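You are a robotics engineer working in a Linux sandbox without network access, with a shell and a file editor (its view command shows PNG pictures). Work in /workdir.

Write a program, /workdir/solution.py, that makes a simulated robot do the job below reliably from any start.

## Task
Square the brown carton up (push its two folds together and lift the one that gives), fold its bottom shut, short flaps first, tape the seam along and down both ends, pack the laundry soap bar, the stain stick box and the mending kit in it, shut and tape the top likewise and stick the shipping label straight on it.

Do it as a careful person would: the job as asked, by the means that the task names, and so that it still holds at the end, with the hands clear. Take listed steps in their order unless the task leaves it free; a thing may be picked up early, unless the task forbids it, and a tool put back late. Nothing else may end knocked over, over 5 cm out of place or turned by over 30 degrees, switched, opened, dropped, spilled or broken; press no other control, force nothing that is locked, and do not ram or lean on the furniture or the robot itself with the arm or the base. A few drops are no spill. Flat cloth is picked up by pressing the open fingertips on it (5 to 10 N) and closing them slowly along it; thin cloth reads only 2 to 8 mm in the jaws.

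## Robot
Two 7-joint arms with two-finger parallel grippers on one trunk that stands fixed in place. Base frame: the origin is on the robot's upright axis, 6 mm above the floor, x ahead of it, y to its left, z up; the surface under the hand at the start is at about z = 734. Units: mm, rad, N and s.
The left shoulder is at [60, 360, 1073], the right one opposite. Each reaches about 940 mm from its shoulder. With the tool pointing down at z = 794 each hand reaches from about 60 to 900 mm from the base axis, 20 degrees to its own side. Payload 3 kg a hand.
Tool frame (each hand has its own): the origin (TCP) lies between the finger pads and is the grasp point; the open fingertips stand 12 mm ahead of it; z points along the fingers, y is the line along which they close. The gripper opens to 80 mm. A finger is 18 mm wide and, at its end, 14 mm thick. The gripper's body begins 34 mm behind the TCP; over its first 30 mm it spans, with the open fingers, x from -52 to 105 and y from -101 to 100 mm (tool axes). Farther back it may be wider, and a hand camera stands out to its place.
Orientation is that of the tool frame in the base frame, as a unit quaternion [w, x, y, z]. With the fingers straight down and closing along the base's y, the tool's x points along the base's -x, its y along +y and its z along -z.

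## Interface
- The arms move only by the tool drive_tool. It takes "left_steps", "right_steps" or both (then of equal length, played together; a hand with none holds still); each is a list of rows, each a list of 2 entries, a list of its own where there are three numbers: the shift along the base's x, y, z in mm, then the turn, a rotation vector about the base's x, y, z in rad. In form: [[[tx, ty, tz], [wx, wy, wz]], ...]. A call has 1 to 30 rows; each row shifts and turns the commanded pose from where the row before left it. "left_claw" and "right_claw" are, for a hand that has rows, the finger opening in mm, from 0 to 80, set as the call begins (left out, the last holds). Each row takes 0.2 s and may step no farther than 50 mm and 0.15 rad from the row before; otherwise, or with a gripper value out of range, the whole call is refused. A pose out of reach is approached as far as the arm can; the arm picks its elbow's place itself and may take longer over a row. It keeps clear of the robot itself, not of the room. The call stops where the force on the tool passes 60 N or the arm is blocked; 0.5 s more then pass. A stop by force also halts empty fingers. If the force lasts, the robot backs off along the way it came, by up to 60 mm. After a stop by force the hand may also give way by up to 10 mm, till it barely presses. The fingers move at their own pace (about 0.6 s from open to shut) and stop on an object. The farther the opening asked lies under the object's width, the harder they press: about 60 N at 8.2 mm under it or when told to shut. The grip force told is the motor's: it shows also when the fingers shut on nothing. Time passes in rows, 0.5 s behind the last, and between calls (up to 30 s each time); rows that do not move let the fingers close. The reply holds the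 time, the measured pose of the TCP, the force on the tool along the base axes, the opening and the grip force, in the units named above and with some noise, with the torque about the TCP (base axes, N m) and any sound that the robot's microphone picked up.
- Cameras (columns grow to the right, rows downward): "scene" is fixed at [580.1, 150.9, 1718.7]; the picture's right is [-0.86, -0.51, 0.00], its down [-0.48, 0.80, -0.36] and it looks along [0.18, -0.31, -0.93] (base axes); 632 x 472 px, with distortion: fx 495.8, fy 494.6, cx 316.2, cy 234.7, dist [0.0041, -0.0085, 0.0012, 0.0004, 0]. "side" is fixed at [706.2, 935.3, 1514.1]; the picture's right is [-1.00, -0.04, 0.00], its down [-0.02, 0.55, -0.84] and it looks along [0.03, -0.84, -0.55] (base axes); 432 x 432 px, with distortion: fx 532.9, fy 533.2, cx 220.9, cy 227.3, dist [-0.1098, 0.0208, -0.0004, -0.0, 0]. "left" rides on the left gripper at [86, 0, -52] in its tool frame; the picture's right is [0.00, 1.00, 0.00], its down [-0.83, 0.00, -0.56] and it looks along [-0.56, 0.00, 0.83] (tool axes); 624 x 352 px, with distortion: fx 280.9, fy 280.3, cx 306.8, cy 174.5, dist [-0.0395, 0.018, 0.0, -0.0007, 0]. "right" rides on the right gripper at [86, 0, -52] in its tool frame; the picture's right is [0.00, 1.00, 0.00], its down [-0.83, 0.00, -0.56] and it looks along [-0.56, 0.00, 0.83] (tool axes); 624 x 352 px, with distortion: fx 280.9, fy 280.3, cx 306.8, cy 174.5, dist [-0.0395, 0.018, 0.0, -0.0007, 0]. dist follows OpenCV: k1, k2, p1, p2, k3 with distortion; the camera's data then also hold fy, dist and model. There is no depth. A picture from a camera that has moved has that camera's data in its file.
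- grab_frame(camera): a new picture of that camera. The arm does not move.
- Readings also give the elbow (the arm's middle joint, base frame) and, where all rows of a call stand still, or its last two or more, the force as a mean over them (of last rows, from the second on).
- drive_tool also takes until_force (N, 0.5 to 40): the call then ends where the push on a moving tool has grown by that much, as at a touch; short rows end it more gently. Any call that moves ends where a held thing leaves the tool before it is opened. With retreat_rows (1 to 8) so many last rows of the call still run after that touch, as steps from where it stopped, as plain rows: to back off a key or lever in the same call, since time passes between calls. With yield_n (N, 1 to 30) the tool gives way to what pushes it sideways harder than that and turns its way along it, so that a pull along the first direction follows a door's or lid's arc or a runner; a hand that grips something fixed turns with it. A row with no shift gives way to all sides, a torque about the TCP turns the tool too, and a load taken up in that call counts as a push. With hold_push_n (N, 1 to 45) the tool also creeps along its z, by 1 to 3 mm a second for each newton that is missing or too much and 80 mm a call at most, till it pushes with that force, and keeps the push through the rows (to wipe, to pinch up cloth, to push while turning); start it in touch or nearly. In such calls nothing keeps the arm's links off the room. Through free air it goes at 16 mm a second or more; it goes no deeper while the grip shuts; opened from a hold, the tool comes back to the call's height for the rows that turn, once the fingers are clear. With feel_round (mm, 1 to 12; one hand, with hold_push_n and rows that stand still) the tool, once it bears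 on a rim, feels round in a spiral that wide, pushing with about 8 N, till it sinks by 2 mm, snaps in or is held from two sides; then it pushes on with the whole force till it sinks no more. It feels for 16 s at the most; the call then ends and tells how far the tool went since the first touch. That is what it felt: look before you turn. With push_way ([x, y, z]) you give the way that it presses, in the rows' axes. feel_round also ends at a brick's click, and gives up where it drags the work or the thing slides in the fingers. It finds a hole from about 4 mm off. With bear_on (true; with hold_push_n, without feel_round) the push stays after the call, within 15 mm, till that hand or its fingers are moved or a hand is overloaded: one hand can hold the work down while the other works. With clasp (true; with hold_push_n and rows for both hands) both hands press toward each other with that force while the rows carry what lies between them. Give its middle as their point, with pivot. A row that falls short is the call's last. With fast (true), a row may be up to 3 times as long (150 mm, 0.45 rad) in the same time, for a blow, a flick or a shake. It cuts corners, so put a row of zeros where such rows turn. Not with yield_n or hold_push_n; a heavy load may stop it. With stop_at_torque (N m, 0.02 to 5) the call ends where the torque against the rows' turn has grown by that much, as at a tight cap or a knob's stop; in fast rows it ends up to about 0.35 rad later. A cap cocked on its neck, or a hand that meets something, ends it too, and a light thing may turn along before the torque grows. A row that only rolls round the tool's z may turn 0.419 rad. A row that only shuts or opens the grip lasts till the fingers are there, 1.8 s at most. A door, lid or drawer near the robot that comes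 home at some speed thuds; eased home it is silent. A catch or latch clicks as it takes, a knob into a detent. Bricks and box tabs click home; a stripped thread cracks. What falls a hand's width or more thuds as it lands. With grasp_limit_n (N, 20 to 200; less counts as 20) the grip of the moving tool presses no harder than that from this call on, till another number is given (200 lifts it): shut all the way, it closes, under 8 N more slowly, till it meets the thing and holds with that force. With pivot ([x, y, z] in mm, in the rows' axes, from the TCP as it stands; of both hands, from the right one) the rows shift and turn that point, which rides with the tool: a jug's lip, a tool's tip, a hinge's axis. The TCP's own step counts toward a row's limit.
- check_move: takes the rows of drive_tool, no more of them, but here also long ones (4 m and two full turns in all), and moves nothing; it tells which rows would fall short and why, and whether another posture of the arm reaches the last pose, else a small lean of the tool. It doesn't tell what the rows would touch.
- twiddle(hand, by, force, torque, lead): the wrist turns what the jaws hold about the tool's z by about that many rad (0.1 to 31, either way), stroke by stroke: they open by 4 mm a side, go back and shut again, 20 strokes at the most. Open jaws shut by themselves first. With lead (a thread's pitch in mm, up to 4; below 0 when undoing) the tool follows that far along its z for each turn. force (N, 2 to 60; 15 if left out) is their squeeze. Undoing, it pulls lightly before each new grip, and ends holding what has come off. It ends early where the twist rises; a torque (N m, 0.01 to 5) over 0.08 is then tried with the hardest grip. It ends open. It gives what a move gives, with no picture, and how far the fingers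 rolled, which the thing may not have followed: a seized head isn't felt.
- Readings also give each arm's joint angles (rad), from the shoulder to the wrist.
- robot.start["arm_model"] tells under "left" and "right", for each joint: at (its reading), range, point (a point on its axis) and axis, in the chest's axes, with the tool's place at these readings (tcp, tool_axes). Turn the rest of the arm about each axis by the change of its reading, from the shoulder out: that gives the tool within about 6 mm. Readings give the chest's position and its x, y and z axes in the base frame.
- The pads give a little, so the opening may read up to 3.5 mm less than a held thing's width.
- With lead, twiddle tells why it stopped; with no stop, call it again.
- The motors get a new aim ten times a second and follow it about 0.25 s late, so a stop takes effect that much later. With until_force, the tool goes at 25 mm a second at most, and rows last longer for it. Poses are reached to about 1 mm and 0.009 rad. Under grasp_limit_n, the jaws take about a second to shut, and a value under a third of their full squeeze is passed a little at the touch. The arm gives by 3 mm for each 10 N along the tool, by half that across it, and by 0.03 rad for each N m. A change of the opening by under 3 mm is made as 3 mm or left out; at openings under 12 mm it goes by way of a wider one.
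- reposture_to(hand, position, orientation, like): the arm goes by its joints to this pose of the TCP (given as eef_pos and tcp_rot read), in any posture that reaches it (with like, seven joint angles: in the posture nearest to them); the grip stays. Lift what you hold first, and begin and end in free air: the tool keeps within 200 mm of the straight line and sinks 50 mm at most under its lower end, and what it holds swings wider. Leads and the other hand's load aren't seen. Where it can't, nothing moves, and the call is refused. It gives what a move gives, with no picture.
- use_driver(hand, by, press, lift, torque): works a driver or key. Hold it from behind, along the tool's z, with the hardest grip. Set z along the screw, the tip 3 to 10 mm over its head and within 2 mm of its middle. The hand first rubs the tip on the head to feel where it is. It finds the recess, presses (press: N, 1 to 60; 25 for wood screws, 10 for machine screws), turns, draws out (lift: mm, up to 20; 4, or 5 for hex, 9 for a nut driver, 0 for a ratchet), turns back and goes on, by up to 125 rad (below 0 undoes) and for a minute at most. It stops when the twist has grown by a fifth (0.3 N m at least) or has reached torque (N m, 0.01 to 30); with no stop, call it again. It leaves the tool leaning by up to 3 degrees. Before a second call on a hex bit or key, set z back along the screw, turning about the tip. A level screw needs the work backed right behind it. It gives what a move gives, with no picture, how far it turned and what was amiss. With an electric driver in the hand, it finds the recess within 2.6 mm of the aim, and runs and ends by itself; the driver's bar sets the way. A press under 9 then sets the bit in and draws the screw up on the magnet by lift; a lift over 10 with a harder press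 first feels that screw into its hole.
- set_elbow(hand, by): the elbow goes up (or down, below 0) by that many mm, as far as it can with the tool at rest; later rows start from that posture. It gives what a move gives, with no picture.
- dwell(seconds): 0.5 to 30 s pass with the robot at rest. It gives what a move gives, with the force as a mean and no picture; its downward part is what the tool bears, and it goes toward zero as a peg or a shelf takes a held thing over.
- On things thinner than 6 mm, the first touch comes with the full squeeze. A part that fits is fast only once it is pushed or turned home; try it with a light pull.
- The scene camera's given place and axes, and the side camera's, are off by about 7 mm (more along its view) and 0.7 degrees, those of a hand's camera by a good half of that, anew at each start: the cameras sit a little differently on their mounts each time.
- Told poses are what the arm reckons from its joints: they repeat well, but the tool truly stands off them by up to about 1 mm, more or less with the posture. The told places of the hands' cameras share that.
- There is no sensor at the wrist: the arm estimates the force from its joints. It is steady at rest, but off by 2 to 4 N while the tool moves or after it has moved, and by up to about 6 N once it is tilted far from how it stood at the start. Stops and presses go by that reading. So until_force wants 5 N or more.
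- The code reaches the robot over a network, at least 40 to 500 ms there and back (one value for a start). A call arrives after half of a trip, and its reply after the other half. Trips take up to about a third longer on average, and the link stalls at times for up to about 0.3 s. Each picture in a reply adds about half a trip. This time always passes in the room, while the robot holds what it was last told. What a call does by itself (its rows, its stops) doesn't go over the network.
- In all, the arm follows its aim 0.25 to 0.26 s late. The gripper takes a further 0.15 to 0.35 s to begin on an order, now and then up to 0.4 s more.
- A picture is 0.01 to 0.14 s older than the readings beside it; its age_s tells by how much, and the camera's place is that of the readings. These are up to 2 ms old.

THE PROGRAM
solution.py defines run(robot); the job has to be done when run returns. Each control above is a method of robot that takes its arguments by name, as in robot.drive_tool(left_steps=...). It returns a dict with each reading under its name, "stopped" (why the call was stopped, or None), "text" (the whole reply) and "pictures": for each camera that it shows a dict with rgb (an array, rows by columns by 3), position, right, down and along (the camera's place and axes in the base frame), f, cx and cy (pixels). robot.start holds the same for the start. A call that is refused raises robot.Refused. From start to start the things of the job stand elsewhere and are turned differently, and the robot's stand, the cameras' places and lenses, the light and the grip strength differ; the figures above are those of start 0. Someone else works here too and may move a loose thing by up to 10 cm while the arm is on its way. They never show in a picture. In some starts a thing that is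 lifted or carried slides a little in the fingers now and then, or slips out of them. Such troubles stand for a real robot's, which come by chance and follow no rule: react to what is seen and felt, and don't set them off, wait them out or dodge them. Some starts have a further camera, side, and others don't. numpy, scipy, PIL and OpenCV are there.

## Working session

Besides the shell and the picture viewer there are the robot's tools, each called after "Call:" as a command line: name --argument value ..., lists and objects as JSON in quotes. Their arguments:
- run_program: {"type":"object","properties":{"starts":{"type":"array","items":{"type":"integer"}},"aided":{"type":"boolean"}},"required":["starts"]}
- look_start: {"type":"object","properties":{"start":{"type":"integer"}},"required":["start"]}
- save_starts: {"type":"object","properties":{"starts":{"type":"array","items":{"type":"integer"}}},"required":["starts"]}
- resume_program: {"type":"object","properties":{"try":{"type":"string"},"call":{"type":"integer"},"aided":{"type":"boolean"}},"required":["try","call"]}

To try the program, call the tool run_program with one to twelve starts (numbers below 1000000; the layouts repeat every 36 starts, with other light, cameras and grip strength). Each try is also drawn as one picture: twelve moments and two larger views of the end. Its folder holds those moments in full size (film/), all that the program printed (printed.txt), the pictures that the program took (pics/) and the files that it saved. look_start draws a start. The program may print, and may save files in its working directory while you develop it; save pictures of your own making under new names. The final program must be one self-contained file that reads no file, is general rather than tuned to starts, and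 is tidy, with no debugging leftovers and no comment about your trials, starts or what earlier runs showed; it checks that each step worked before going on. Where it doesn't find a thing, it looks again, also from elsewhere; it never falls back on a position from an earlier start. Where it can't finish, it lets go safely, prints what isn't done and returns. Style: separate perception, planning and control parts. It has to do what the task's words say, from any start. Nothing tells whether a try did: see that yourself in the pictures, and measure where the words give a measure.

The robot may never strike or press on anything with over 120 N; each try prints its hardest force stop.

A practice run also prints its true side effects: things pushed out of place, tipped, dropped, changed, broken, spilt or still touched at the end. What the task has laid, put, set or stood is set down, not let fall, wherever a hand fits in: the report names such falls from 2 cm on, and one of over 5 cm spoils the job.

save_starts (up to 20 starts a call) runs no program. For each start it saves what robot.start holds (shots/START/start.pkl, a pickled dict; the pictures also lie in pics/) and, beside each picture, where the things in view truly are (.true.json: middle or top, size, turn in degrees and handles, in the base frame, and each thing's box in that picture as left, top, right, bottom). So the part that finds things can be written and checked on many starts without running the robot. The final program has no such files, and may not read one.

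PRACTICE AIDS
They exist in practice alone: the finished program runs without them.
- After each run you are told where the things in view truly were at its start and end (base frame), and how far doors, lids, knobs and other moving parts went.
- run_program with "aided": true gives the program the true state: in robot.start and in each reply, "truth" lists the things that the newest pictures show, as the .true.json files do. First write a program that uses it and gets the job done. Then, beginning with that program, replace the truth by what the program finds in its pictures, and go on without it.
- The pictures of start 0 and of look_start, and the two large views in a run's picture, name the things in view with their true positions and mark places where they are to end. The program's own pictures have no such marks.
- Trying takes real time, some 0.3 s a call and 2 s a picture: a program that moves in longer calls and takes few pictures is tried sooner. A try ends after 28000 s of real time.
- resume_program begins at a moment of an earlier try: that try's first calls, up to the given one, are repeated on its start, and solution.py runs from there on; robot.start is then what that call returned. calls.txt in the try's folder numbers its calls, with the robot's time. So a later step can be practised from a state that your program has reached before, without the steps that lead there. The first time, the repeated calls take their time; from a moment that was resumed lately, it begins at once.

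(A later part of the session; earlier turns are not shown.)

```bash
cd /workdir && cat src/25_plan.py | sed -n 1,640p | head -c 29000
```

```text
# ----------------------------------------------------------------------------
# Planning II: reach, clearance, and the choice of places and grips
# ----------------------------------------------------------------------------

NO_LOAD = np.zeros((0, 4))

# Poses that a hand (or, with no hand, a thing) goes through; load holds balls (x, y, z, radius) that go along.
Stroke = namedtuple("Stroke", "hand poses gap load", defaults=(80, NO_LOAD))
Plan = namedtuple("Plan", "option strokes")

HAND_BALLS = np.array(
    [(0, y, -59, 22) for y in range(-80, 81, 20)] + [(0, y, -80, 30) for y in range(-72, 73, 36)]
    + [(x, y, -47, 10) for x in (-10, 10) for y in (-91, 91)]
    + [(-40, y, z, 13) for y in (-6, 6) for z in (-58, -72)]
    + [(95, 0, -69, 19), (60, 0, -82, 12), (-50, -50, -130, 18)] + [(0, 0, z, 44) for z in (-140, -175, -210, -240)], float)
GUN_BALLS = vec((39, 9, 29, 58), (100, -35, 29, 32), (135, -42, 29, 32), (-135, -18, 29, 22))
HANGING_GUN_BALLS = vec((0, 0, 160, 100), (0, 0, 230, 100))
LABEL_BALLS = vec((-20, 0, 45, 25), (20, 0, 45, 25), (-20, 0, 90, 30), (20, 0, 90, 30))


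def finger_balls(gap):
    return np.array([(0, side * (gap / 2 + out), z, radius) for side in (1, -1)
                     for out, z, radius in ((7, 4, 9), (8, -9, 9.5), (12, -25, 13))])


def carried(balls, pose):
    return np.c_[pose(balls[:, :3]), balls[:, 3]]


def edge_balls(size, bottom):
    """Points along the edges of a box whose middle lies over the origin."""
    corners = block(*[(-side / 2, side / 2) for side in size[:2]], (bottom, bottom + size[2]))
    points = np.vstack([np.linspace(a, b, int(np.linalg.norm(b - a) / 25) + 2)
                        for a, b in itertools.combinations(corners, 2) if np.count_nonzero(a - b) == 1])
    return np.c_[points, np.full(len(points), 3.)]


class Box(namedtuple("Box", "pose low high rounding", defaults=(0,))):
    def distance(self, points):
        def outside(beyond):
            return np.linalg.norm(np.maximum(beyond, 0), axis=-1) + np.minimum(beyond.max(-1), 0)

        local = self.pose.local(points)
        beyond = np.maximum(self.low - local, local - self.high)
        return outside(np.stack([outside(beyond[..., :2]) - self.rounding, beyond[..., 2]], -1))


class Scene:
    """What is known of the table and the things on it."""

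    def __init__(self):
        self.table = 740.
        self.top = None
        self.poses = {}
        self.shapes = {name: [(size * (-.5, -.5, 0), size * (.5, .5, 1))] for name, size in GOODS.items()}
        self.shapes[CARTON] = [((-HALF_TUBE, RIGHT_FOLD, 0), (HALF_TUBE, LEFT_FOLD, 14))]
        self.shapes[GUN] = [((-153, -30, 0), (0, -6, 47)), (GUN_HUB * (1, 1, 0), GUN_HUB, 54), ((50, -63, 0), (154, -18, 58))]
        self.shapes[LABEL] = [((-33, -60, 0), (85, 60, FEEDER_HEIGHT)), ((-57, -38, 70), (0, 38, 77))]

    def set_carton(self, pose, size):
        self.poses[CARTON] = pose
        self.shapes[CARTON] = [(np.multiply(size, (-.5, -.5, 0)), np.multiply(size, (.5, .5, 1)))]

    def obstacles(self, *without):
        boxes = [Box(pose, *shape) for name, pose in self.poses.items() if name not in without + (BOARD,)
                 for shape in self.shapes[name]]
        if BOARD in self.poses:
            boxes.append(Box(self.poses[BOARD] @ Pose(0 * X, turn(Y * rad(23))), (0, -240, -50), (150, 240, 310)))
        return boxes

    def in_the_open(self, point):
        """Whether a point lies over the table, and not at or behind the board."""
        x, y, _ = self.poses[BOARD].local(point) if BOARD in self.poses else -X
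        return self.overhang(Pose(point), (0, 0)) < 40 and (x < 0 or abs(y) > 300)

    def overhang(self, pose, size):
        """How far a corner of that footprint reaches over the table's edge; below 0 where none does."""
        corners = pose(block((-size[0] / 2, size[0] / 2), (-size[1] / 2, size[1] / 2), [0]))
        return -min(cv2.pointPolygonTest(self.top, (x, y), True) for x, y, _ in corners)


class Arm:
    """The kinematics of one arm, for many postures at once."""

    EASY = vec(.2, -.1, .1, 2.2, 0, 1, 0)

    def __init__(self, start, hand):
        model, chest = start["arm_model"][hand], Pose(start["chest position"], np.array(start["chest axes"]).T)
        self.zero = np.array(model["at"])
        self.low, self.high = np.array(model["range"]).T
        self.points, self.axes = chest(model["point"]), np.array([chest.R @ unit(axis) for axis in model["axis"]])
        self.tool = chest @ Pose(model["tcp"], np.array(model["tool_axes"]).T)
        self.crosses = np.array([np.cross(np.eye(3), axis) for axis in self.axes])

    def forward(self, joints):
        """The tool's places and rotations, and a point on each joint's axis with that axis."""
        rotation, shift = np.tile(np.eye(3), (len(joints), 1, 1)), np.zeros((len(joints), 3))
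        points, ways = np.empty((2, len(joints), 7, 3))
        for k, cross in enumerate(self.crosses):
            points[:, k], ways[:, k] = rotation @ self.points[k] + shift, rotation @ self.axes[k]
            angle = (joints[:, k] - self.zero[k])[:, None, None]
            rotation = rotation @ (np.eye(3) + np.sin(angle) * cross + (1 - np.cos(angle)) * (cross @ cross))
            shift = points[:, k] - rotation @ self.points[k]
        return rotation @ self.tool.p + shift, rotation @ self.tool.R, points, ways

    def solve(self, places, rotations, joints, rounds):
        """Postures for the poses, found from the given ones, and their slack; the last joint is left free."""
        middle, half = (self.low + self.high) / 2, (self.high - self.low) / 2
        for left in range(rounds, -1, -1):
            tool, rotation, points, ways = self.forward(joints)
            miss = np.c_[(places - tool) / 300, rotvec(rotations @ rotation.transpose(0, 2, 1))]
            if not left:
                break
            rates = np.concatenate([np.cross(ways, tool[:, None] - points) / 300, ways], 2)
            jacobian = rates.transpose(0, 2, 1)
            ease = .4 * ((joints - middle) / half) ** 7 * (1, 1, 1, 1, 1, 1, 0) + .03 * (joints - self.EASY) * (1, 1, 1, 0, 0, 0, 0)
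            ease = -ease[..., None] * (left > 4)
            step = (ease + rates @ np.linalg.solve(jacobian @ rates + 2e-3 * np.eye(6), miss[..., None] - jacobian @ ease))[..., 0]
            joints = joints + step / np.maximum(1, np.abs(step).max(1, keepdims=True) / .35)
            joints[:, :6] = np.clip(joints[:, :6], self.low[:6], self.high[:6])
        slack = np.minimum(joints - self.low - (0, 0, 0, .5, 0, 0, 0), self.high - joints)[:, :6].min(1)
        return joints, np.where(300 * np.linalg.norm(miss, axis=1) < 3, slack, -1)

    def roll_to(self, rotations, joints):
        """The postures with their last joint turned as near to the rotations as it can bring them."""
        _, rotation, _, ways = self.forward(joints)
        rest = Rotation.from_matrix(rotations @ rotation.transpose(0, 2, 1)).as_quat()
        return joints + np.outer(wrap(2 * np.arctan2(np.sum(rest[:, :3] * ways[:, 6], 1), rest[:, 3])), np.eye(7)[6])

    def follow(self, places, rotations):
        """Postures along each of several ways, and the least slack to a joint's limit on each."""
        postures, slack = self._follow_from(self.EASY, places, rotations)
        for twist in (1.5, -1.5):
            tight = np.flatnonzero(slack < .15)
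            if len(tight):
                others, gained = self._follow_from(self.EASY + twist * np.eye(7)[4], places[tight], rotations[tight])
                better = gained > slack[tight] + .1
                postures[tight[better]], slack[tight[better]] = others[better], gained[better]
        return postures, slack

    def _follow_from(self, seed, places, rotations):
        joints, postures, slacks = np.tile(seed, (len(places), 1)), [], []
        for k in range(places.shape[1]):
            joints, slack = self.solve(places[:, k], rotations[:, k], self.roll_to(rotations[:, k], joints), 14 if k else 30)
            postures.append(joints)
            slacks.append(slack)
        postures = np.stack(postures, 1)
        roll = postures[:, :, 6]
        off_middle = (roll.min(1) + roll.max(1) - self.low[6] - self.high[6]) / 2
        roll += (wrap(off_middle) - off_middle)[:, None]
        return postures, np.min(slacks + [roll.min(1) - self.low[6], self.high[6] - roll.max(1)], 0)

    def wrist_balls(self, joints):
        """The middles of balls, 56 mm in radius, that fill the wrist and the forearm."""
        _, _, points, ways = self.forward(joints.reshape(-1, 7))
        wrist = [points[:, 4] + off * ways[:, 5] for off in (30, -15, -55, -90)]
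        forearm = [points[:, 4] + part * (points[:, 3] - points[:, 4]) for part in (.25, .5, .75, 1)]
        return np.stack(wrist + forearm, 1).reshape(*joints.shape[:-1], -1, 3)


def stacked(ways):
    return np.array([[pose.p for pose in way] for way in ways]), np.array([[pose.R for pose in way] for way in ways])


def slants(*leans):
    """The slants of a hand that points down: none, and each of the leans toward all sides."""
    return [0 * X] + [np.tan(rad(lean)) * vec(cos(way), sin(way), 0) for lean in leans for way in range(0, 360, 45)]


def shortfall(value, wanted):
    """A cost that grows as a value falls short of what is wanted, without bound below 0."""
    return np.where(value > 0, 3 * np.maximum(1 - value / wanted, 0) ** 2, np.inf)


class Planner:
    """Chooses, among the ways of doing a step, one within reach and clear of the other things."""

    TUBE = vec(2 * HALF_TUBE, 2 * HALF_LONG, 2 * HALF_WIDE)
    STANDING = vec(2 * HALF_LONG, 2 * HALF_WIDE, OPEN_HEIGHT)

    def __init__(self, start, scene):
        self.arms = {hand: Arm(start, hand) for hand in HANDS}
        self.scene = scene

    def _room(self, centres, radii, obstacles, floor=True):
        gaps = [box.distance(centres) for box in obstacles] + [centres[..., 2] - self.scene.table + (20 if floor else 1e3)]
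        return (np.min(gaps, 0) - radii).min(-1)

    def _hand_room(self, stroke, places, rotations, obstacles, floor=True):
        """The clearance of a hand and its load at each of the poses."""
        def centres(balls):
            return places[..., None, :] + balls[:, :3] @ np.swapaxes(rotations, -1, -2)

        if stroke.hand is None:
            return self._room(centres(stroke.load), stroke.load[:, 3], obstacles, floor=False)
        light = np.r_[finger_balls(stroke.gap), stroke.load]
        return np.minimum(self._room(centres(light), light[:, 3], obstacles, floor=False),
                          self._room(centres(HAND_BALLS), HAND_BALLS[:, 3], obstacles, floor))

    def _arm_cost(self, strokes, obstacles):
        costs = np.zeros(len(strokes))
        for hand, arm in self.arms.items():
            own = [k for k, stroke in enumerate(strokes) if stroke.hand == hand]
            if own:
                postures, slack = arm.follow(*stacked([strokes[k].poses for k in own]))
                room = self._room(arm.wrist_balls(postures), 62, obstacles).min(1)
                costs[own] = shortfall(slack - .03, .4) + shortfall(room, 25)
        return costs

    def choose(self, options, strokes_of, obstacles, cost_of=lambda option: 0, room=20, least=0):
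        """The option that costs least, counting tight clearance and tight reach, as a plan; or None."""
        options = list(options)
        costs = np.array([cost_of(option) for option in options], float)
        plans = {k: strokes_of(options[k]) for k in np.flatnonzero(np.isfinite(costs))}

        def charge(batch, cost_of_strokes):
            for number in range(len(plans[batch[0]])):
                batch = [k for k in batch if np.isfinite(costs[k])]
                if batch:
                    costs[batch] += cost_of_strokes([plans[k][number] for k in batch])

        def hand_cost(strokes):
            ways = stacked([stroke.poses for stroke in strokes])
            return shortfall(self._hand_room(strokes[0], *ways, obstacles).min(1) - least, room)

        if plans:
            charge(list(plans), hand_cost)
        order, done, best = np.argsort(costs), 0, np.inf
        while done < len(order) and costs[order[done]] < best - .3:
            charge(order[done:done + 150], lambda strokes: self._arm_cost(strokes, obstacles))
            done += 150
            best = costs[order[:done]].min()
        if not np.isfinite(best):
            return None
        winner = order[np.argmin(costs[order[:done]])]
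        return Plan(options[winner], plans[winner])

    def _body_room(self, stroke, postures, obstacles):
        """The clearance of the hand, its load and the arm in each of the postures."""
        arm = self.arms[stroke.hand]
        places, rotations, _, _ = arm.forward(postures)
        low = np.r_[[(0, 0, 0, FINGERTIP)], stroke.load]
        heights = places[:, 2:] + rotations[:, 2] @ low[:, :3].T - low[:, 3] - self.scene.table
        return np.min([self._hand_room(stroke, places, rotations, obstacles), heights.min(1),
                       self._room(arm.wrist_balls(postures), 56, obstacles)], 0)

    def route(self, stroke, start, joints, obstacles):
        """A way up, across and down to the stroke's first pose, and the posture wanted before going down.

        The way across is lifted to clear the things, and bent toward the shoulder to stay within reach.
        """
        arm, goal = self.arms[stroke.hand], stroke.poses[0]
        wanted = arm.follow(*stacked([stroke.poses]))[0][0, 0]
        parts = np.r_[0, 0, np.linspace(0, 1, 13), 1, 1]
        seeds = joints + np.outer(parts, wanted - joints)
        rotations = arm.forward(seeds)[1]
        rotations[:3], rotations[-3:] = start.R, goal.R
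        lifts, bends = np.array(list(itertools.product(range(0, 401, 25), (0, 60, 140))), float).T
        line = start.p + np.outer(parts, goal.p - start.p)
        inward = np.outer(np.sqrt(4 * parts * (1 - parts)), unit((arm.points[1] - line.mean(0)) * (1, 1, 0)))
        places = line + bends[:, None, None] * inward
        places[:, 2:-2, 2] = np.maximum(places[:, 2:-2, 2], min(start.p[2], goal.p[2]) + lifts[:, None])
        places[:, [1, -2]] = (places[:, [0, -1]] + places[:, [2, -3]]) / 2
        postures, slack = arm.solve(places.reshape(-1, 3), np.tile(rotations, (len(lifts), 1, 1)), np.tile(seeds, (len(lifts), 1)), 20)
        room = self._body_room(stroke, postures, obstacles).reshape(len(lifts), -1)
        postures, slack = postures.reshape(len(lifts), -1, 7), slack.reshape(len(lifts), -1)
        sweep = np.linalg.norm((goal.p - start.p)[:2]) + 100 * np.linalg.norm(rotvec(goal.R @ start.R.T))
        needed = np.minimum(30, np.minimum(room[0, 0] + .3 * sweep * parts, room[0, -1] + .3 * sweep * (1 - parts)))
        cost = (lifts + bends) / 400 + np.maximum(needed - room, 0).max(1) / 15 + np.maximum(-room, 0).max(1)
        best = np.argmin(cost + 3 * (slack < 0).sum(1) + .3 * (slack < .1).sum(1))
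        return [Pose(p, R) for p, R in zip(places[best, 2:-2], rotations[2:-2])], postures[best, -3]

    def can_swing(self, stroke, joints, wanted, obstacles):
        """Whether the arm can go by its joints from one posture to the other without touching anything."""
        room = self._body_room(stroke, np.linspace(joints, wanted, 15), obstacles)
        return room.min() > min(25, room[0] - 3, room[-1] - 3)

    def viewpoint(self, hand, target, azimuths, pitch, distance, obstacles):
        """A stroke to where the hand's camera sees the target, or None; earlier azimuths are preferred."""
        plan = self.choose(itertools.product(range(len(azimuths)), (0, 12, -12, 24), (1, 1.2, 1.45)),
                           lambda o: [Stroke(hand, [viewing(target, azimuths[o[0]], pitch + o[1], distance * o[2])])],
                           obstacles, lambda o: o[0] / 4 + abs(o[1]) / 30 + 2 * o[2], room=50)
        return plan and plan.strokes[0]

    def table_touch(self, is_bare):
        """Where a hand can feel the table's height."""
        spots = [pose for pose in self._places([0], (200, 400), 40)
                 if self.scene.overhang(pose, (70, 70)) < 0 and is_bare(pose(block((-25, 0, 25), (-25, 0, 25), [0])))]
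        return self.choose(itertools.product(HANDS, spots), lambda o: [Stroke(o[0], [pressing(o[1].p, 0)], 14)],
                           self.scene.obstacles(), lambda o: self._distance(o[0], o[1].p) / 500, least=12)

    def dragging_carton(self, shift):
        """The press on the flat carton by which it is drawn along the table."""
        carton = self.scene.poses[CARTON]
        plan = self.choose(itertools.product(HANDS, range(-120, 61, 30)),
                           lambda o: [Stroke(o[0], [carton @ pressing(vec(0, -60, 14) + part * shift, o[1]) for part in (0, 1)], 50)],
                           self.scene.obstacles(CARTON), lambda o: abs(o[1]) / 200)
        return plan and Plan(carton @ Pose(shift), plan.strokes)

    def _squaring_strokes(self, carton, x, slide):
        stages = [raising(x, 2, slide, 16)] + [raising(x, angle, slide) for angle in (15, 33, 50, 65, 80)]
        tube = carton @ Pose(-Y * slide)
        return [Stroke("left", [carton @ stage["left"] for stage in stages] + [tube @ backing(x, 100)], 36),
                Stroke("right", [carton @ stage["right"] for stage in stages] + [tube @ racking(x, 135)])]

    def squaring(self, shifts, without=()):
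        """How far the flat carton is shifted first, where the hands push its folds, and how far it slides as it opens."""
        carton = self.scene.poses[CARTON]
        sheet, middle = vec(2 * HALF_TUBE, LEFT_FOLD - RIGHT_FOLD, 0), Pose(Y * (LEFT_FOLD + RIGHT_FOLD) / 2)

        def strokes_of(option):
            shift, x, slide = option
            tube = carton @ Pose(shift - Y * slide)
            return ([Stroke(None, [carton @ Pose(part * shift) @ middle for part in (.5, 1)], load=edge_balls(sheet - (10, 10, 0), 10))]
                    + self._squaring_strokes(carton @ Pose(shift), x, slide)
                    + self._tumble_strokes(tube, tube, self.TUBE, *self.TUBE_GRIPS[0]))

        def cost_of(option):
            shift, x, slide = option
            pose = carton @ Pose(shift)
            shifting = 1 + np.linalg.norm(shift) / 150 + shortfall(80 - self.scene.overhang(pose @ middle, sheet), 50)
            return abs(x) / 40 + slide / 150 + (shifting if shift.any() else 0)

        return self.choose(itertools.product(shifts, (0, -12, 12), (100, 130, 160)), strokes_of,
                           self.scene.obstacles(CARTON, *without), cost_of, room=10, least=5)

    def making_room(self):
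        """The fewest loose things that have to be moved aside for squaring, and the plan for squaring then."""
        shifts = [vec(x, y, 0) for x in range(-120, 41, 20) for y in range(-60, 21, 10)]
        for count in range(5):
            for without in itertools.combinations((GUN, *GOODS), count):
                plan = self.squaring(shifts, without)
                if plan:
                    return without, plan
        raise Failure("there is no room to square the carton")

    def room_left_by(self, name, pose, strokes):
        """The clearance that a thing at that pose leaves to the strokes."""
        boxes = [Box(pose, *shape) for shape in self.scene.shapes[name]]
        return min(self._hand_room(stroke, *stacked([stroke.poses]), boxes, floor=False).min() for stroke in strokes)

    def _places(self, yaws, reach=(120, 150), pitch=30):
        """Poses on the table round the carton's present place."""
        x, y, _ = self.scene.poses[CARTON].p
        return [flat(x + dx, y + dy, self.scene.table, rad(yaw)) for dx in np.arange(-reach[0], reach[0] + 1, pitch)
                for dy in np.arange(-reach[1], reach[1] + 1, pitch) for yaw in yaws]

    def _place_cost(self, pose, size):
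        return (shortfall(22 - self.scene.overhang(pose, size), 35)
                + np.linalg.norm(pose.p - self.scene.poses[CARTON].p) / 600)

    def _footprint(self, *poses):
        return Stroke(None, poses, load=edge_balls(self.STANDING * (1, 1, 0), 20))

    def _distance(self, hand, point):
        return np.linalg.norm((point - self.arms[hand].points[1])[:2])

    def short_flap_facing(self, hand, pose):
        """A hand that has far to reach turns its camera away, so as to lean toward the robot."""
        return -1 if self._distance(hand, pose(X * SIDE[hand] * 130)) > 690 else 1

    def _short_flap_strokes(self, pose, height):
        return [Stroke(hand, [pose @ on_short_flap(hand, self.short_flap_facing(hand, pose), height, angle)
                              for angle in (-20, 90, 165)]) for hand in HANDS]

    def _tumble_strokes(self, start, goal, size, way, contact, roll):
        middles = tumbling(start, goal, size, way, 0)[::2]
        grip = Pose(contact, turn(Y * rad(roll)))
        return [Stroke(None, middles[1:], load=edge_balls(size, -size[2] / 2))] + [
            Stroke(hand, [middle @ grip @ clasping(hand, size[1] / 2 + off)
                          for middle, off in zip(middles[:1] + middles + middles[-1:], (20, 0, 0, 0, 0, 20))], 30)
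            for hand in HANDS]

    TUBE_GRIPS = [(1, vec(-22, 0, 50), -45), (1, vec(-25, 0, 55), -75)]

    def standing_up(self):
        """How the tube is clasped by its end walls and where it is stood, bottom up."""
        tube = self.scene.poses[CARTON]

        def strokes_of(option):
            return (self._tumble_strokes(tube, option[0], self.TUBE, *option[1:])
                    + self._short_flap_strokes(option[0] @ flat(0, 0, 0, np.pi / 2), OPEN_HEIGHT))

        goals = self._places((-10, 0, 15, 30), (80, 80), 40) + [tube]
        return self.choose([(goal, *grip) for goal in goals for grip in self.TUBE_GRIPS], strokes_of, self.scene.obstacles(CARTON),
                           lambda o: self._place_cost(o[0], self.TUBE[::-1]) + abs(o[0].yaw))

    FLIP_CONTACTS = (vec(-35, 0, 55), vec(-40, 0, 40))

    def flipping(self, half, way=None):
        """One of the two quarter turns, clasped by the long walls, that turn the carton over."""
        start, size = self.scene.poses[CARTON], self.STANDING[::-1] if half else self.STANDING
        goals = self._places((-10, 0, 10), (60, 30)) + [start]
        options = [(goal, sense, self.FLIP_CONTACTS[half] * (sense, 1, 1), roll - 45 * sense)
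                   for goal in goals for sense in ([way] if way else (1, -1)) for roll in (-45, -20, 0)]
        return self.choose(options, lambda o: self._tumble_strokes(start, o[0], size, *o[1:]),
                           self.scene.obstacles(CARTON), lambda o: self._place_cost(o[0], size[::-1]))

    def tape_stroke(self, carton, height, hold):
        way = TAPE_APPROACH + TAPE_UP[-1:] + TAPE_ALONG + TAPE_DOWN[-1:] + TAPE_LEAVE
        poses = [(carton + Z * height) @ gun_at(*station) @ hold for station in way]
        return Stroke("right", poses, 22, carried(GUN_BALLS, hold.inverse()))

    def gun_grip(self):
        """How the gun is held; the plan's option is the hand's pose in the gun's frame."""
        gun = self.scene.poses[GUN]
        holds = {holding_gun(back, lean): abs(lean - 15) / 10 for back, lean in ((0, 0), (0, 8), (0, 15), (22, 22), (26, 32))}
        return self.choose(holds, lambda hold: [Stroke("right", [gun @ hold + Z * up for up in (90, 0, 150)], 56)],
                           self.scene.obstacles(GUN), holds.get)

    def gun_flipping(self):
        """How and where a gun that lies plate up is turned over."""
        gun = self.scene.poses[GUN]
        places = [flat(x, y, self.scene.table, rad(yaw)) for x in range(540, 721, 45) for y in range(-640, -399, 40) for yaw in (-40, 0, 40)]

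        def strokes_of(option):
            ways = gun_flip(gun, *option)
            return [Stroke(None, option[:1], load=GUN_BALLS), Stroke("right", ways[0][::2] + ways[1][::3], 56)]

        def cost_of(option):
            return abs(option[0].yaw) + abs(option[2]) / 30 + shortfall(-self.scene.overhang(option[0], (310, 130)), 40)

        return self.choose(itertools.product(places, (1, -1), (0, 25, -25)), strokes_of, self.scene.obstacles(GUN), cost_of, room=50)

    def gun_aside(self, strokes):
        """Where the gun can lie, within reach, without hindering the strokes."""
        gun, hold = self.scene.poses[GUN], self.gun_grip_apart()[0]
        places = [flat(*gun.p + (x, y, 0), yaw) for x in range(-100, 41, 20) for y in range(-260, -19, 20) for yaw in (0, gun.yaw)]

        def cost_of(place):
            return (np.linalg.norm(place.p - gun.p) / 200 + shortfall(self.room_left_by(GUN, place, strokes) - 10, 25)
                    + shortfall(-self.scene.overhang(place, (180, 120)), 20))

        return self.choose(places, lambda place: [Stroke("right", [place @ hold], 56, carried(GUN_BALLS, hold.inverse()))],
                           self.scene.obstacles(GUN), cost_of)

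    def taping_place(self, height):
        """Where the carton stands, seam toward the robot, to have its long flaps shut and taped."""
        hold, grip = self.gun_grip_apart()

        def beside_gun(pose):
            strokes = [self._footprint(pose), Stroke("left", [pose @ straddling(height + 80), pose @ steadying("left", height)])]
            strokes += [Stroke(hand, [pose @ on_long_flap(hand, height, angle) for angle in (-20, 95)], 60) for hand in HANDS]
            if height == OPEN_HEIGHT:
                return strokes + self._tumble_strokes(pose, flat(*pose.p, 0), self.STANDING, 1, self.FLIP_CONTACTS[0], -65)[1:]
            return strokes + [Stroke("left", [(pose + Z * height) @ step for step in laying(0)[::6]], 0)]

        def cost_of(pose):
            room = min(self._room_beside(pose, height + 50, grip), self.room_left_by(GUN, self.scene.poses[GUN], beside_gun(pose)))
            return self._place_cost(pose, self.STANDING) + shortfall(room, 20)

        def best(places):
            places = [pose + X * max(over - 18, 0) for pose in places if (over := self.scene.overhang(pose, self.STANDING)) < 48]
            return self.choose(places, lambda pose: [self.tape_stroke(pose, height, hold)] + beside_gun(pose),
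                               self.scene.obstacles(CARTON, GUN), cost_of)

        plan = best(self._places(range(-30, 21, 10), (150, 210))) or best(self._places(range(-25, 16, 5), (150, 210), 15))
        return plan and best([plan.option @ flat(x, y, 0, rad(yaw)) for x, y, yaw in block((0, -10, 10), (0, -15, 15), (0, -5, 5))])

    def gun_grip_apart(self):
        carton = self.scene.poses.pop(CARTON)
        plan = self.gun_grip()
        self.scene.poses[CARTON] = carton
        if plan is None:
            raise Failure("the tape gun is out of reach")
        return plan.option, plan.strokes[0]

    def _room_beside(self, carton, height, stroke):
        box = Box(carton, (-HALF_LONG, -HALF_WIDE, 0), (HALF_LONG, HALF_WIDE, height))
        return self._hand_room(stroke, *stacked([stroke.poses]), [box]).min()

    def packing_place(self):
        """Where the open carton stands to be packed and have its short flaps folded, and which hand packs."""
        goods = [self.scene.poses[name].p + 20 * Z for name in GOODS if name in self.scene.poses]

        def strokes_of(option):
            pose, hand = option
            return ([self._footprint(pose)] + self._short_flap_strokes(pose, SHUT_HEIGHT)
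                    + [Stroke(hand, [pose @ step for count in (0, 1) for step in stowing(STICK, count, hand)[::5]], 50)])

        def cost_of(option):
            pose, hand = option
            box = Box(pose, -self.STANDING * (.5, .5, 0), self.STANDING * (.5, .5, 1))
            return (self._place_cost(pose, self.STANDING) + abs(pose.yaw - np.pi / 2) / 2
                    + shortfall(770 - self._distance(hand, pose.p), 10) + shortfall(960 - self._distance("left", pose.p), 10)
                    + sum(shortfall(box.distance(good), 170) + max(self._distance(hand, good) - 790, 0) / 150
                          + max(110 - box.distance(good + 150 * unit(self.arms[hand].points[1] - good)), 0) / 100 for good in goods))

        return self.choose(itertools.product(self._places((75, 90, 105, 120)), HANDS), strokes_of, self.scene.obstacles(CARTON), cost_of)

    def turning(self, goal, height):
        """How the carton, pinched by a long flap, is slid and turned to the goal."""
        start, obstacles = self.scene.poses[CARTON], self.scene.obstacles(CARTON)
        nearer = wrap(goal.yaw - start.yaw, np.pi)

        def way_of(via, angle):
            turned = [flat(*via.p, start.yaw + part * angle) for part in np.linspace(0, 1, 9)]
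            return [start] + turned + [Pose(goal.p, turned[-1].R)]

        def strokes_of(option):
            way, hand, side, facing = option
            return [Stroke(hand, [pose @ pinching_flap(side, facing, height) for pose in way], 50)]

        def cost_of(way):
            detour = np.linalg.norm(way[1].p - start.p) + np.linalg.norm(way[1].p - goal.p)
            
```

```bash
cd /workdir && cat src/25_plan.py | tail -c +28900
```

```text
         detour = np.linalg.norm(way[1].p - start.p) + np.linalg.norm(way[1].p - goal.p)
            return detour / 400 + shortfall(60 - max(self.scene.overhang(pose, self.STANDING) for pose in way[1::2]), 60)

        for angle in (nearer, nearer - np.copysign(np.pi, nearer)):
            ways = [way_of(via, angle) for via in self._places([0], (100, 140), 20)]
            plan = self.choose(ways, lambda way: [self._footprint(*way[1:-1])], obstacles, cost_of)
            for hand in ("right", "left") if plan else ():
                pinch = self.choose(itertools.product([plan.option], [hand], (1, -1), (1, -1)), strokes_of, obstacles)
                if pinch:
                    return pinch
        return None

    # How a good is gripped: from which end, at what lean of the hand, and with how much play in the jaws.
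    GRIPS = {name: [(end, lean, play) for lean in leans for end in (0, np.pi) for play in (20, 12)]
             for name, leans in ((SOAP, (12, 4, -4)), (STICK, (12,)), (KIT, (12, 4)))}

    def _grip_stroke(self, hand, name, pose, end, lean, play):
        pose = pose @ flat(0, 0, 0, end)
        way = [eyeing_good(name)] + [holding_good(name, lean) + Z * up for up in (40, 0)]
        return Stroke(hand, [pose @ step for step in way], GOODS[name][1] + play)

    def good_grip(self, hand, name):
        return self.choose(self.GRIPS[name], lambda o: [self._grip_stroke(hand, name, self.scene.poses[name], *o)],
                           self.scene.obstacles(name), lambda o: -o[1] / 15 - o[2] / 20, room=10, least=4)

    def toppling(self, name):
        """How a thing that stands on a narrow face is pushed over, if possible onto its usual one."""
        pose = self.scene.poses[name]
        middle = pose(*GUN_HUB[:2], GUN_GRASP[2]) if name == GUN else pose(Z * GOODS[name] / 2)
        top = middle + .66 * Z * (middle[2] - self.scene.table)
        obstacles = self.scene.obstacles(name)
        costs = {side: (name == GUN and side < 0) + max(50 - self._room(middle - 75 * side * pose.R.T[2:], 0, obstacles, False), 0) / 15
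                 for side in (1, -1)}

        def strokes_of(option):
            side, hand, yaw, slant = option
            return [Stroke(hand, toppling(top, -side * pose.R[:, 2], yaw, slant), 14)]

        return self.choose(itertools.product(costs, HANDS, range(-90, 91, 30), slants(20, 40)), strokes_of, obstacles,
                           lambda o: costs[o[0]] + np.linalg.norm(o[3]))

    def dragging_free(self, packer, name):
        """How a good that the packing hand cannot take is drawn to where it can."""
        return self._dragging(name, self.GRIPS[name][::2], lambda pose, grip: [self._grip_stroke(packer, name, pose, *grip)],
                              lambda pose, grip: -grip[1] / 30)

    def dragging_gun(self):
        """How a gun that cannot be taken where it has fallen is drawn to where both ends of its handle can."""
        def strokes_there(gun, _):
            ends = [Pose(gun(GUN_GRASP + X * x), turn(Z * gun.yaw) @ DOWN) for x in (25, -120)]
            return [Stroke("right", [end + shift for end in ends for shift in (25 * end.R[:, 1], -25 * end.R[:, 1])])]

        return self._dragging(GUN, [None], strokes_there, lambda gun, _: abs(gun.yaw) / 2)

    def dragging_aside(self, name, strokes):
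        """How a good is drawn out of the way of the strokes."""
        return self._dragging(name, [None], lambda pose, _: [],
                              lambda pose, _: shortfall(self.room_left_by(name, pose, strokes) - 12, 10))

    def _dragging(self, name, variants, strokes_there, cost_there):
        """The thing is drawn straight if that will do, else turned on its way; at last it may nudge the goods along."""
        pose = self.scene.poses[name]
        if name == GUN:
            size, outline, spots = vec(200, 120, 56), GUN_BALLS - (0, 0, 0, 18), block([20], (-5, -28, 35), [0])
        else:
            size, outline, spots = GOODS[name], edge_balls(GOODS[name] * (1, 1, 0), 10), block((0, -24, 24), [0], [0])

        def strokes_of(option):
            goal, variant = option
            return [Stroke(None, [pose.toward(goal, part) for part in np.linspace(.2, 1, 5)], load=outline)] + strokes_there(goal, variant)

        def cost_of(option):
            goal, variant = option
            return np.linalg.norm(goal.p - pose.p) / 80 + cost_there(goal, variant) + shortfall(-self.scene.overhang(goal, size), 15)

        def press_of(option):
            hand, yaw, slant, spot = option
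            press = pose.inverse() @ pressing(vec(*pose(spot)[:2], self.scene.table + size[2]), yaw, slant)
            return [Stroke(hand, [pose.toward(plan.option[0], part) @ press for part in (0, .5, 1)], 14)]

        def press_cost(option):
            _, yaw, slant, spot = option
            return abs(yaw) / 300 + 1.3 * slant.any() + np.linalg.norm(spot - spots[0]) / 30

        places = [pose.p + length * vec(cos(way), sin(way), 0) for length in range(30, 271, 30) for way in range(0, 360, 15)]
        presses = list(itertools.product(HANDS, range(-180, 180, 20), slants(13), spots))
        for without, turns in itertools.product(([name], [name, *GOODS]), ([0], [-.7, .7])):
            goals = [Pose(place, turn(Z * angle) @ pose.R) for place in places for angle in turns]
            obstacles = self.scene.obstacles(*without)
            plan = self.choose(itertools.product(goals, variants), strokes_of, obstacles, cost_of, room=18)
            press = plan and self.choose(presses, press_of, obstacles, press_cost)
            if press:
                return Plan(plan.option[0], press.strokes)
        return None

    def label_spot(self):
        return self.scene.poses[CARTON] @ Pose((0, 44, SHUT_HEIGHT))

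    def labelling(self):
        """How far the left hand is swung aside as it peels and lays the label."""
        def strokes_of(swing):
            return [Stroke("left", [self.scene.poses[LABEL] @ pose for pose in peeling(swing)]
                           + [self.label_spot() @ pose for pose in laying(swing)], 24)]

        return self.choose(range(-45, 46, 15), strokes_of, self.scene.obstacles(CARTON, LABEL), lambda swing: abs(swing) / 60)

    def steadying_beside(self, obstacles):
        """Where the right hand holds the shut carton down while the left one is over it."""
        top = self.scene.poses[CARTON] + Z * SHUT_HEIGHT
        return self.choose(itertools.product(range(20, 101, 40), (30, 45, 60)),
                           lambda o: [Stroke("right", [top @ (steadying("right", up, o[1]) + o[0] * X) for up in (40, 0)])],
                           obstacles, room=60)

    def smoothing(self, label):
        """Which hand presses the laid label down, piece by piece."""
        def strokes_of(option):
            hand, lean = option
            slant = sin(lean) * unit(-label.local(self.arms[hand].points[1]) * (1, 1, 0))
            return [Stroke(hand, [label @ pressing(X * x, 0, slant) for x in (38, 0, -25, -45)], 24)]

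        return self.choose(itertools.product(HANDS, (0, 15)), strokes_of, self.scene.obstacles(CARTON), lambda o: o[1] / 15)
```

```bash
cd /workdir && cat build lg && cat dev/hooks.py && cat dev/trace.txt && ls tools
```

```text
#!/usr/bin/env python3
"""build [final] [last=N] [from=RUNPREFIX:STEP] [extra=file]"""
import sys,glob,pickle
a=dict(x.split('=') if '=' in x else (x,1) for x in sys.argv[1:])
s=''.join(open(f).read() for f in sorted(glob.glob('/workdir/src/*.py')))
if 'final' not in a:
    R=None
    if 'from' in a:
        r,k=a['from'].split(':'); d=glob.glob(f'/workdir/runs/{r}')+glob.glob(f'/workdir/runs/{r}*'); R=pickle.load(open(f'{d[0]}/state{k}.pkl','rb')); print('resume',d[0].split('/')[-1],'call',R['call'])
    s+=f"\n\narray=np.array\nRESUME={R!r}\nLAST={a.get('last',99)}\nWHY=0\nTRACE={open('/workdir/dev/trace.txt').read().split()!r}\n"
    s+=f"WATCH={a.get('watch')!r}\n"
    if 'extra' in a: s+=open(a['extra']).read()
    s+=open('/workdir/dev/hooks.py').read()
compile(s,'solution.py','exec'); open('/workdir/solution.py','w').write(s)
#!/bin/bash
# lg [run] [from-regex] [to-regex] : compact log
r=${1:-$(./last)}; [ -d "$r" ] || r=$(ls -d runs/$1* | head -1)
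sed -n "/${2:-STEP}/,/${3:-^ZZZ}/p" $r/log.txt | sed -E 's/ g(79\.[89]|80\.[01])//g; s/<[a-z_]+ +\|/ |/' | { [ -n "$Q" ] && cat || sed -E 's/ q[-0-9.,]+//g'; } | { [ -n "$G" ] && cat || sed -E 's/ (soap|stick|kit|label|feede|tape):[^ ]*//g'; } | cut -c1-${W:-170} | grep -v "^  File\|^    [ ~^]*$\|^AIM\|^Traceback\|^    [a-z]" | head -${N:-60}


# ======== DEV ONLY ========
import re, builtins, pickle, sys, time, traceback, base64, zlib
np.set_printoptions(legacy="1.25",precision=2, suppress=True, linewidth=170)
_L=open('log.txt','w')
def print(*a,**k): builtins.print(*a,file=_L,flush=True)
def fm(v,n=0): return ','.join(f'{x:.{n}f}' for x in v)
def ps(p): return 'None' if p is None else f'{p.p[0]:.1f},{p.p[1]:.1f},{np.degrees(p.yaw):.1f}'
def _where():
    f=sys._getframe(2); names=[]
    while f and f.f_code.co_name!='run':
        if f.f_code.co_name not in ('move','go','shift','<lambda>','<listcomp>','call','wrapped'): names.append(f.f_code.co_name)
        f=f.f_back
    return '<'.join(names[:2])
def _truth(T):
    o=[]; a={}
    for t in T:
        n=t['name']
        if 'now' in t and n.startswith('brown'): a[''.join(w[0] for w in n.split()[2:4])]=t['now']
        elif not n.startswith('brown carton '): o.append(f"{n.split()[:2][-1][:5]}:{fm(t['centre'])}/{t['yaw']:.0f}"+(f"/t{t['tilt']:.0f}" if t.get('tilt',0)>2 else ''))
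    return ' '.join(o)+' '+' '.join(f'{k}={a[k]:.0f}' for k in sorted(a,key=lambda k:k[1:]+k[0]) if abs(a[k])>1.5)
class Spy:
    def __init__(s,robot,n): s.r=robot; s.n=n; s.start=robot.start; s.Refused=robot.Refused; s.job=None; s.t=0
    def __getattr__(s,name):
        def call(**k):
            w=_where()
            try: rep=getattr(s.r,name)(**k)
            except s.Refused as e: s.n+=1; print(f'[{s.n}] {w} {name} REFUSED',str(e)[:200]); raise
            s.n+=1
            if name=='grab_frame':
                p=rep['pictures'][k['camera']]; T=rep.get('truth') or []; T=T.get('things',T) if isinstance(T,dict) else T
                cv2.imwrite(f'v{s.n:03d}.png',p['rgb'][:,:,::-1]); h=k['camera']
                pickle.dump(dict({a:b for a,b in p.items() if a!='rgb'},truth=T,hand=h,where=w,gap=s.job.arms.gap(h) if h in HANDS else 0,state=_state(s.job)),open(f'v{s.n:03d}.pkl','wb'))
                print(f'[{s.n}] {w} PIC {h}',_truth(T)); return rep
            hs=[h for h in HANDS if h+'_steps' in k or k.get('hand')==h] or HANDS; s.t=rep['time']
            extra=[l for l in rep['text'].split('\n') if l and not l.startswith(('left_','right_','time','chest','stops so','hardest')) and 'joints allow' not in l]
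            print(f"[{s.n}] {rep['time']:.0f}s {w}",name[:6] if name!='drive_tool' else '',*[f"|{h[0]} {fm(rep[h+'_eef_pos'])} F{fm(rep[h+'_force'])} g{rep[h+'_finger_gap']:.1f}"+(f"/{rep[h+'_grasp_force']:.1f}" if rep[h+'_grasp_force']>.4 else '')+(' q'+fm(rep[h+'_joint angles'],1)) for h in hs],*[e[:150] for e in extra])
            if globals().get('WATCH') and re.search(WATCH,w):
                T=s.r.grab_frame(camera='scene').get('truth') or []; s.n+=1; print('      T',_truth(T.get('things',T) if isinstance(T,dict) else T))
            return rep
        return call
def _state(job):
    P=lambda p: None if p is None else (p.p.tolist(),p.R.tolist())
    sc=job.scene
    return dict(table=float(sc.table),top=None if sc.top is None else sc.top.tolist(),poses={n:P(p) for n,p in sc.poses.items()},shape=[[list(map(float,v)) for v in b] for b in sc.shapes[CARTON]],
                mounts={h:m.tolist() for h,m in job.eyes.mounts.items()},chroma={h:np.mean(m,0).tolist() for h,m in job.eyes.chromas.items() if m},aim={h:P(p) for h,p in job.arms.aim.items()},home=P(job.gun_home),packer=job.packer)
def _restore(job,d):
    P=lambda p: None if p is None else Pose(p[0],np.array(p[1]))
    sc=job.scene; sc.table=d['table']; sc.top=np.float32(d['top']); sc.poses={n:P(p) for n,p in d['poses'].items()}; sc.shapes[CARTON]=[tuple(map(np.array,b)) for b in d['shape']]
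    for h in HANDS: job.eyes.mounts[h][:]=d['mounts'][h]; job.eyes.chromas[h]=[np.array(d['chroma'][h])]*3; job.arms.aim[h]=P(d['aim'][h])
    job.gun_home=P(d['home']); job.packer=d['packer']
def _show(x):
    if isinstance(x,Pose): return ps(x)
    if isinstance(x,Plan): return _show(x.option)
    if isinstance(x,(tuple,list)): return '('+' '.join(map(_show,x[:6]))+')'
    if isinstance(x,float): return f'{x:.2f}'
    return str(x)
def _trace(owner,name):
    f=owner[name] if isinstance(owner,dict) else getattr(owner,name)
    def wrapped(*a,**k):
        t=time.process_time(); r=f(*a,**k); t=time.process_time()-t
        print('    ',name,*[x for x in a if isinstance(x,str)],'->',_show(r),f'{t:.0f}s' if t>2 else ''); return r
    owner.__setitem__(name,wrapped) if isinstance(owner,dict) else setattr(owner,name,wrapped)
for _n in TRACE:
    if _n in globals(): _trace(globals(),_n)
    else:
        for _c in (Planner,Job,Eyes):
            if hasattr(_c,_n): _trace(_c,_n)
def run(robot):
    spy=Spy(robot,RESUME['call'] if RESUME else 0)
    if RESUME: spy.start=dict(RESUME['start'],**robot.start)
    job=spy.job=Job(spy); steps=job.steps(); first=0; t0=time.time(); msg='ALL DONE'
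    if RESUME: _restore(job,RESUME); first=RESUME['step']
    try:
        for k in range(first,min(len(steps),LAST+1)+1):
            pickle.dump(dict(_state(job),call=spy.n,step=k,start={'arm_model':spy.start['arm_model']}),open(f'state{k}.pkl','wb'))
            if k>=len(steps) or k>LAST: break
            print(f'=== STEP {k} {steps[k][0]} call {spy.n} real {time.time()-t0:.0f}s cpu {time.process_time():.0f}s'); steps[k][1]()
        if LAST>=len(steps)-1: job.withdraw()
    except Exception as e:
        msg=f'FAILED step {k} call {spy.n}: {type(e).__name__} {str(e)[:150]}'; print(msg); print(''.join(traceback.format_exc().splitlines(True)[-12:]))
        print('AIM',{h:(job.arms.aim[h].p,job.arms.joints(h)) for h in HANDS})
    builtins.print(msg,f'sim {spy.t:.0f}s real {time.time()-t0:.0f}s')
_init=Failure.__init__
def _finit(self,*a): _init(self,*a); print('  !!',type(self).__name__,str(a[0])[:90] if a else '')
Failure.__init__=_finit
_cu=close_up
def close_up(name,pose,view,lifted):
    s,f=_cu(name,pose,view,lifted); d=pose.inverse()@s; print('     close_up',name[:5],'L' if lifted else '',fm(d.p),fm(np.degrees(rotvec(d.R))),f'{f:.2f}'); return s,f
_nic=seen_in_carton
def seen_in_carton(*a):
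    g=_nic(*a); print('     seen_in_carton',a[0][:5],len(g),(g[:,0].min(),g[:,0].max()) if len(g) else ''); return g
def dbg(job,cam='scene'):
    rep=job.arms.robot.grab_frame(camera=cam); T=rep.get('truth') or []; T=T.get('things',T) if isinstance(T,dict) else T
    print('      F',*[f"{h[0]} {fm(job.arms.pose(h).p-job.arms.aim[h].p,1)} F{fm(job.arms.force(h))}" for h in HANDS])
    return {t['name']:t for t in T}
find track calibrate fit_tube fit_standing making_room standing_up flipping taping_place packing_place good_grip labelling _touch_table
short_flap_angle


tape_cover smoothing

held_label laid_label steadying_beside
find_fallen gun_flipping dragging_gun
crop.py
data.py
ed.py
ends.py
inside.py
lay.py
mklay.py
mont.py
ortho.py
pp.py
pv.py
rv.py
slips.py
st.py
tg.py
top.py
```

```bash
cd /workdir && for s in 15 21 19 18; do echo == $s; grep -n "STEP\|!!\|tape_cover" runs/072_start$s/log.txt | sed -n 5,30p | cut -c1-120; done; ./build from=072_start21:4 last=5
```

```text
== 15
120:=== STEP 4 fold the bottom's long flaps call 88 real 247s cpu 17s
146:=== STEP 5 tape the bottom call 110 real 320s cpu 23s
197:     tape_cover -> (1.00 0.00 1.00) 
249:     tape_cover -> (1.00 0.00 1.00) 
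306:     tape_cover -> (1.00 0.00 1.00) 
345:  !! Failure the tape was not cut
366:     tape_cover -> (1.00 1.00 0.00) 
367:  !! Failure the tape does not cover the seam and both ends
371:    print(f'=== STEP {k} {steps[k][0]} call {spy.n} real {time.time()-t0:.0f}s cpu {time.process_time():.0f}s'); ste
== 21
121:=== STEP 4 fold the bottom's long flaps call 88 real 277s cpu 20s
148:=== STEP 5 tape the bottom call 111 real 355s cpu 29s
204:     tape_cover -> (1.00 0.00 1.00) 
246:  !! Failure the tape was not cut
268:     tape_cover -> (1.00 0.00 1.00) 
285:  !! Slipped stopped in row 8 (right hand): the held thing left the tool; the commanded pose is now the
309:     tape_cover -> (1.00 0.00 1.00) 
337:  !! Failure the tape does not take
359:     tape_cover -> (1.00 0.00 1.00) 
360:  !! Failure the tape does not cover the seam and both ends
364:    print(f'=== STEP {k} {steps[k][0]} call {spy.n} real {time.time()-t0:.0f}s cpu {time.process_time():.0f}s'); ste
== 19
117:=== STEP 4 fold the bottom's long flaps call 89 real 275s cpu 19s
144:=== STEP 5 tape the bottom call 112 real 346s cpu 26s
197:     tape_cover -> (1.00 0.00 1.00) 
238:  !! Failure the tape was not cut
260:     tape_cover -> (1.00 1.00 1.00) 
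261:=== STEP 6 turn the carton over call 218 real 680s cpu 31s
299:=== STEP 7 pack the goods call 250 real 753s cpu 36s
477:  !! Failure the stain stick box was not found
480:    print(f'=== STEP {k} {steps[k][0]} call {spy.n} real {time.time()-t0:.0f}s cpu {time.process_time():.0f}s'); ste
== 18
98:=== STEP 4 fold the bottom's long flaps call 72 real 241s cpu 15s
125:=== STEP 5 tape the bottom call 95 real 315s cpu 24s
156:  !! Failure the tape does not take
176:     tape_cover -> (0.88 0.00 0.00) 
209:  !! Failure the tape does not take
230:     tape_cover -> (0.88 0.00 0.00) 
252:  !! Slipped stopped in row 13 (right hand): the held thing left the tool; the commanded pose is now th
283:  !! Failure the tape gun was not found
286:    print(f'=== STEP {k} {steps[k][0]} call {spy.n} real {time.time()-t0:.0f}s cpu {time.process_time():.0f}s'); ste
resume 072_start21 call 88
```

Call:
resume_program --try "072_start21" --call 88 --aided true

```text
start 21: the program ran to its end; ended at 476 s after 77 calls; force stops 0; side effects: none; picture: runs/073_start21/film.png
truly, at the start (base frame, mm): brown carton middle [631.0, -192.0, 745.0], turned -100.0 degrees; laundry soap bar middle [496.0, 2.0, 760.0], turned -180.0 degrees; brown carton inside top [587.0, -184.0, 832.0], turned -100.0 degrees; stain stick box middle [488.0, 76.0, 761.0], turned -10.0 degrees; mending kit middle [629.0, -2.0, 757.0], turned 115.0 degrees; shipping label middle [747.0, 76.0, 819.0], turned -80.0 degrees; label feeder middle [772.0, 80.0, 781.0], turned -80.0 degrees; brown carton back bottom flap middle [510.0, -344.0, 755.0], turned to 0.0 degrees (shut 90.0, open 0.0); brown carton back wall middle [603.0, -359.0, 755.0], turned to 178.0 degrees (shut 90.0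, open 0.0); brown carton right bottom flap middle [508.0, -379.0, 748.0], turned to -0.0 degrees (shut 90.0, open 0.0); brown carton right wall middle [597.0, -394.0, 748.0], turned to 2.0 degrees (shut 90.0, open 0.0); brown carton front bottom flap middle [538.0, -176.0, 745.0], turned to 0.0 degrees (shut 90.0, open 0.0); brown carton left bottom flap middle [548.0, -142.0, 752.0], turned to 0.0 degrees (shut 90.0, open 0.0); brown carton left wall middle [637.0, -157.0, 752.0], turned to 2.0 degrees (shut 90.0, open 0.0); brown carton back top flap middle [695.0, -375.0, 755.0], turned to 0.0 degrees (shut 90.0, open 0.0); brown carton right top flap middle [686.0, -409.0, 748.0], turned to -0.0 degrees (shut 90.0, open 0.0)
truly, at the end (base frame, mm): brown carton middle [505.0, -172.0, 880.0], turned -160.0 degrees; laundry soap bar middle [496.0, 2.0, 760.0], turned -180.0 degrees; brown carton inside top [536.0, -253.0, 925.0], turned -160.0 degrees; stain stick box middle [488.0, 76.0, 761.0], turned -10.0 degrees; mending kit middle [629.0, -2.0, 757.0], turned 115.0 degrees; shipping label middle [747.0, 76.0, 819.0], turned -80.0 degrees; brown carton left bottom flap middle [608.0, -226.0, 925.0], turned to 92.8 degrees (shut 90.0, open 0.0); brown carton left wall middle [649.0, -212.0, 880.0], turned to 89.0 degrees (shut 90.0, open 0.0); brown carton front bottom flap middle [520.0, -213.0, 930.0], turned to 90.3 degrees (shut 90.0, open 0.0); brown carton back bottom flap middle [548.0, -295.0, 930.0], turned to 90.2 degrees (shut 90.0, open 0.0); brown carton back wall middle [563.0, -336.0, 880.0], turned to 91.0 degrees (shut 90.0, open 0.0); brown carton left top flap middle [649.0, -212.0, 790.0], turned to 0.0 degrees (shut 90.0, open 0.0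); brown carton right bottom flap middle [461.0, -282.0, 926.0], turned to 91.0 degrees (shut 90.0, open 0.0); brown carton front top flap middle [506.0, -172.0, 786.0], turned to 0.6 degrees (shut 90.0, open 0.0); brown carton back top flap middle [563.0, -335.0, 786.0], turned to 1.4 degrees (shut 90.0, open 0.0); brown carton right wall middle [420.0, -296.0, 880.0], turned to 89.0 degrees (shut 90.0, open 0.0)
truly, parts that move: brown carton back bottom flap turns from 90 (shut) to 0 (open) degrees: 0 at the start, 0 to 90.3 on the way, 90.2 at the end; brown carton back wall turns from 90 (shut) to 0 (open) degrees: 178 at the start, 45 to 178 on the way, 91 at the end; brown carton right bottom flap turns from 90 (shut) to 0 (open) degrees: -0 at the start, -0 to 151.2 on the way, 91 at the end; brown carton right wall turns from 90 (shut) to 0 (open) degrees: 2 at the start, 2 to 135 on the way, 89 at the end; brown carton front bottom flap turns from 90 (shut) to 0 (open) degrees: 0 at the start, -0.1 to 90.4 on the way, 90.3 at the end; brown carton left bottom flap turns from 90 (shut) to 0 (open) degrees: 0 at the start, 0 to 154.5 on the way, 92.8 at the end; brown carton left wall turns from 90 (shut) to 0 (open) degrees: 2 at the start, 2 to 135 on the way, 89 at the end; brown carton back top flap turns from 90 (shut) to 0 (open) degrees: 0 at the start, -0.1 to 1.4 on the way, 1.4 at the end
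ALL DONE sim 475s real 237s
```

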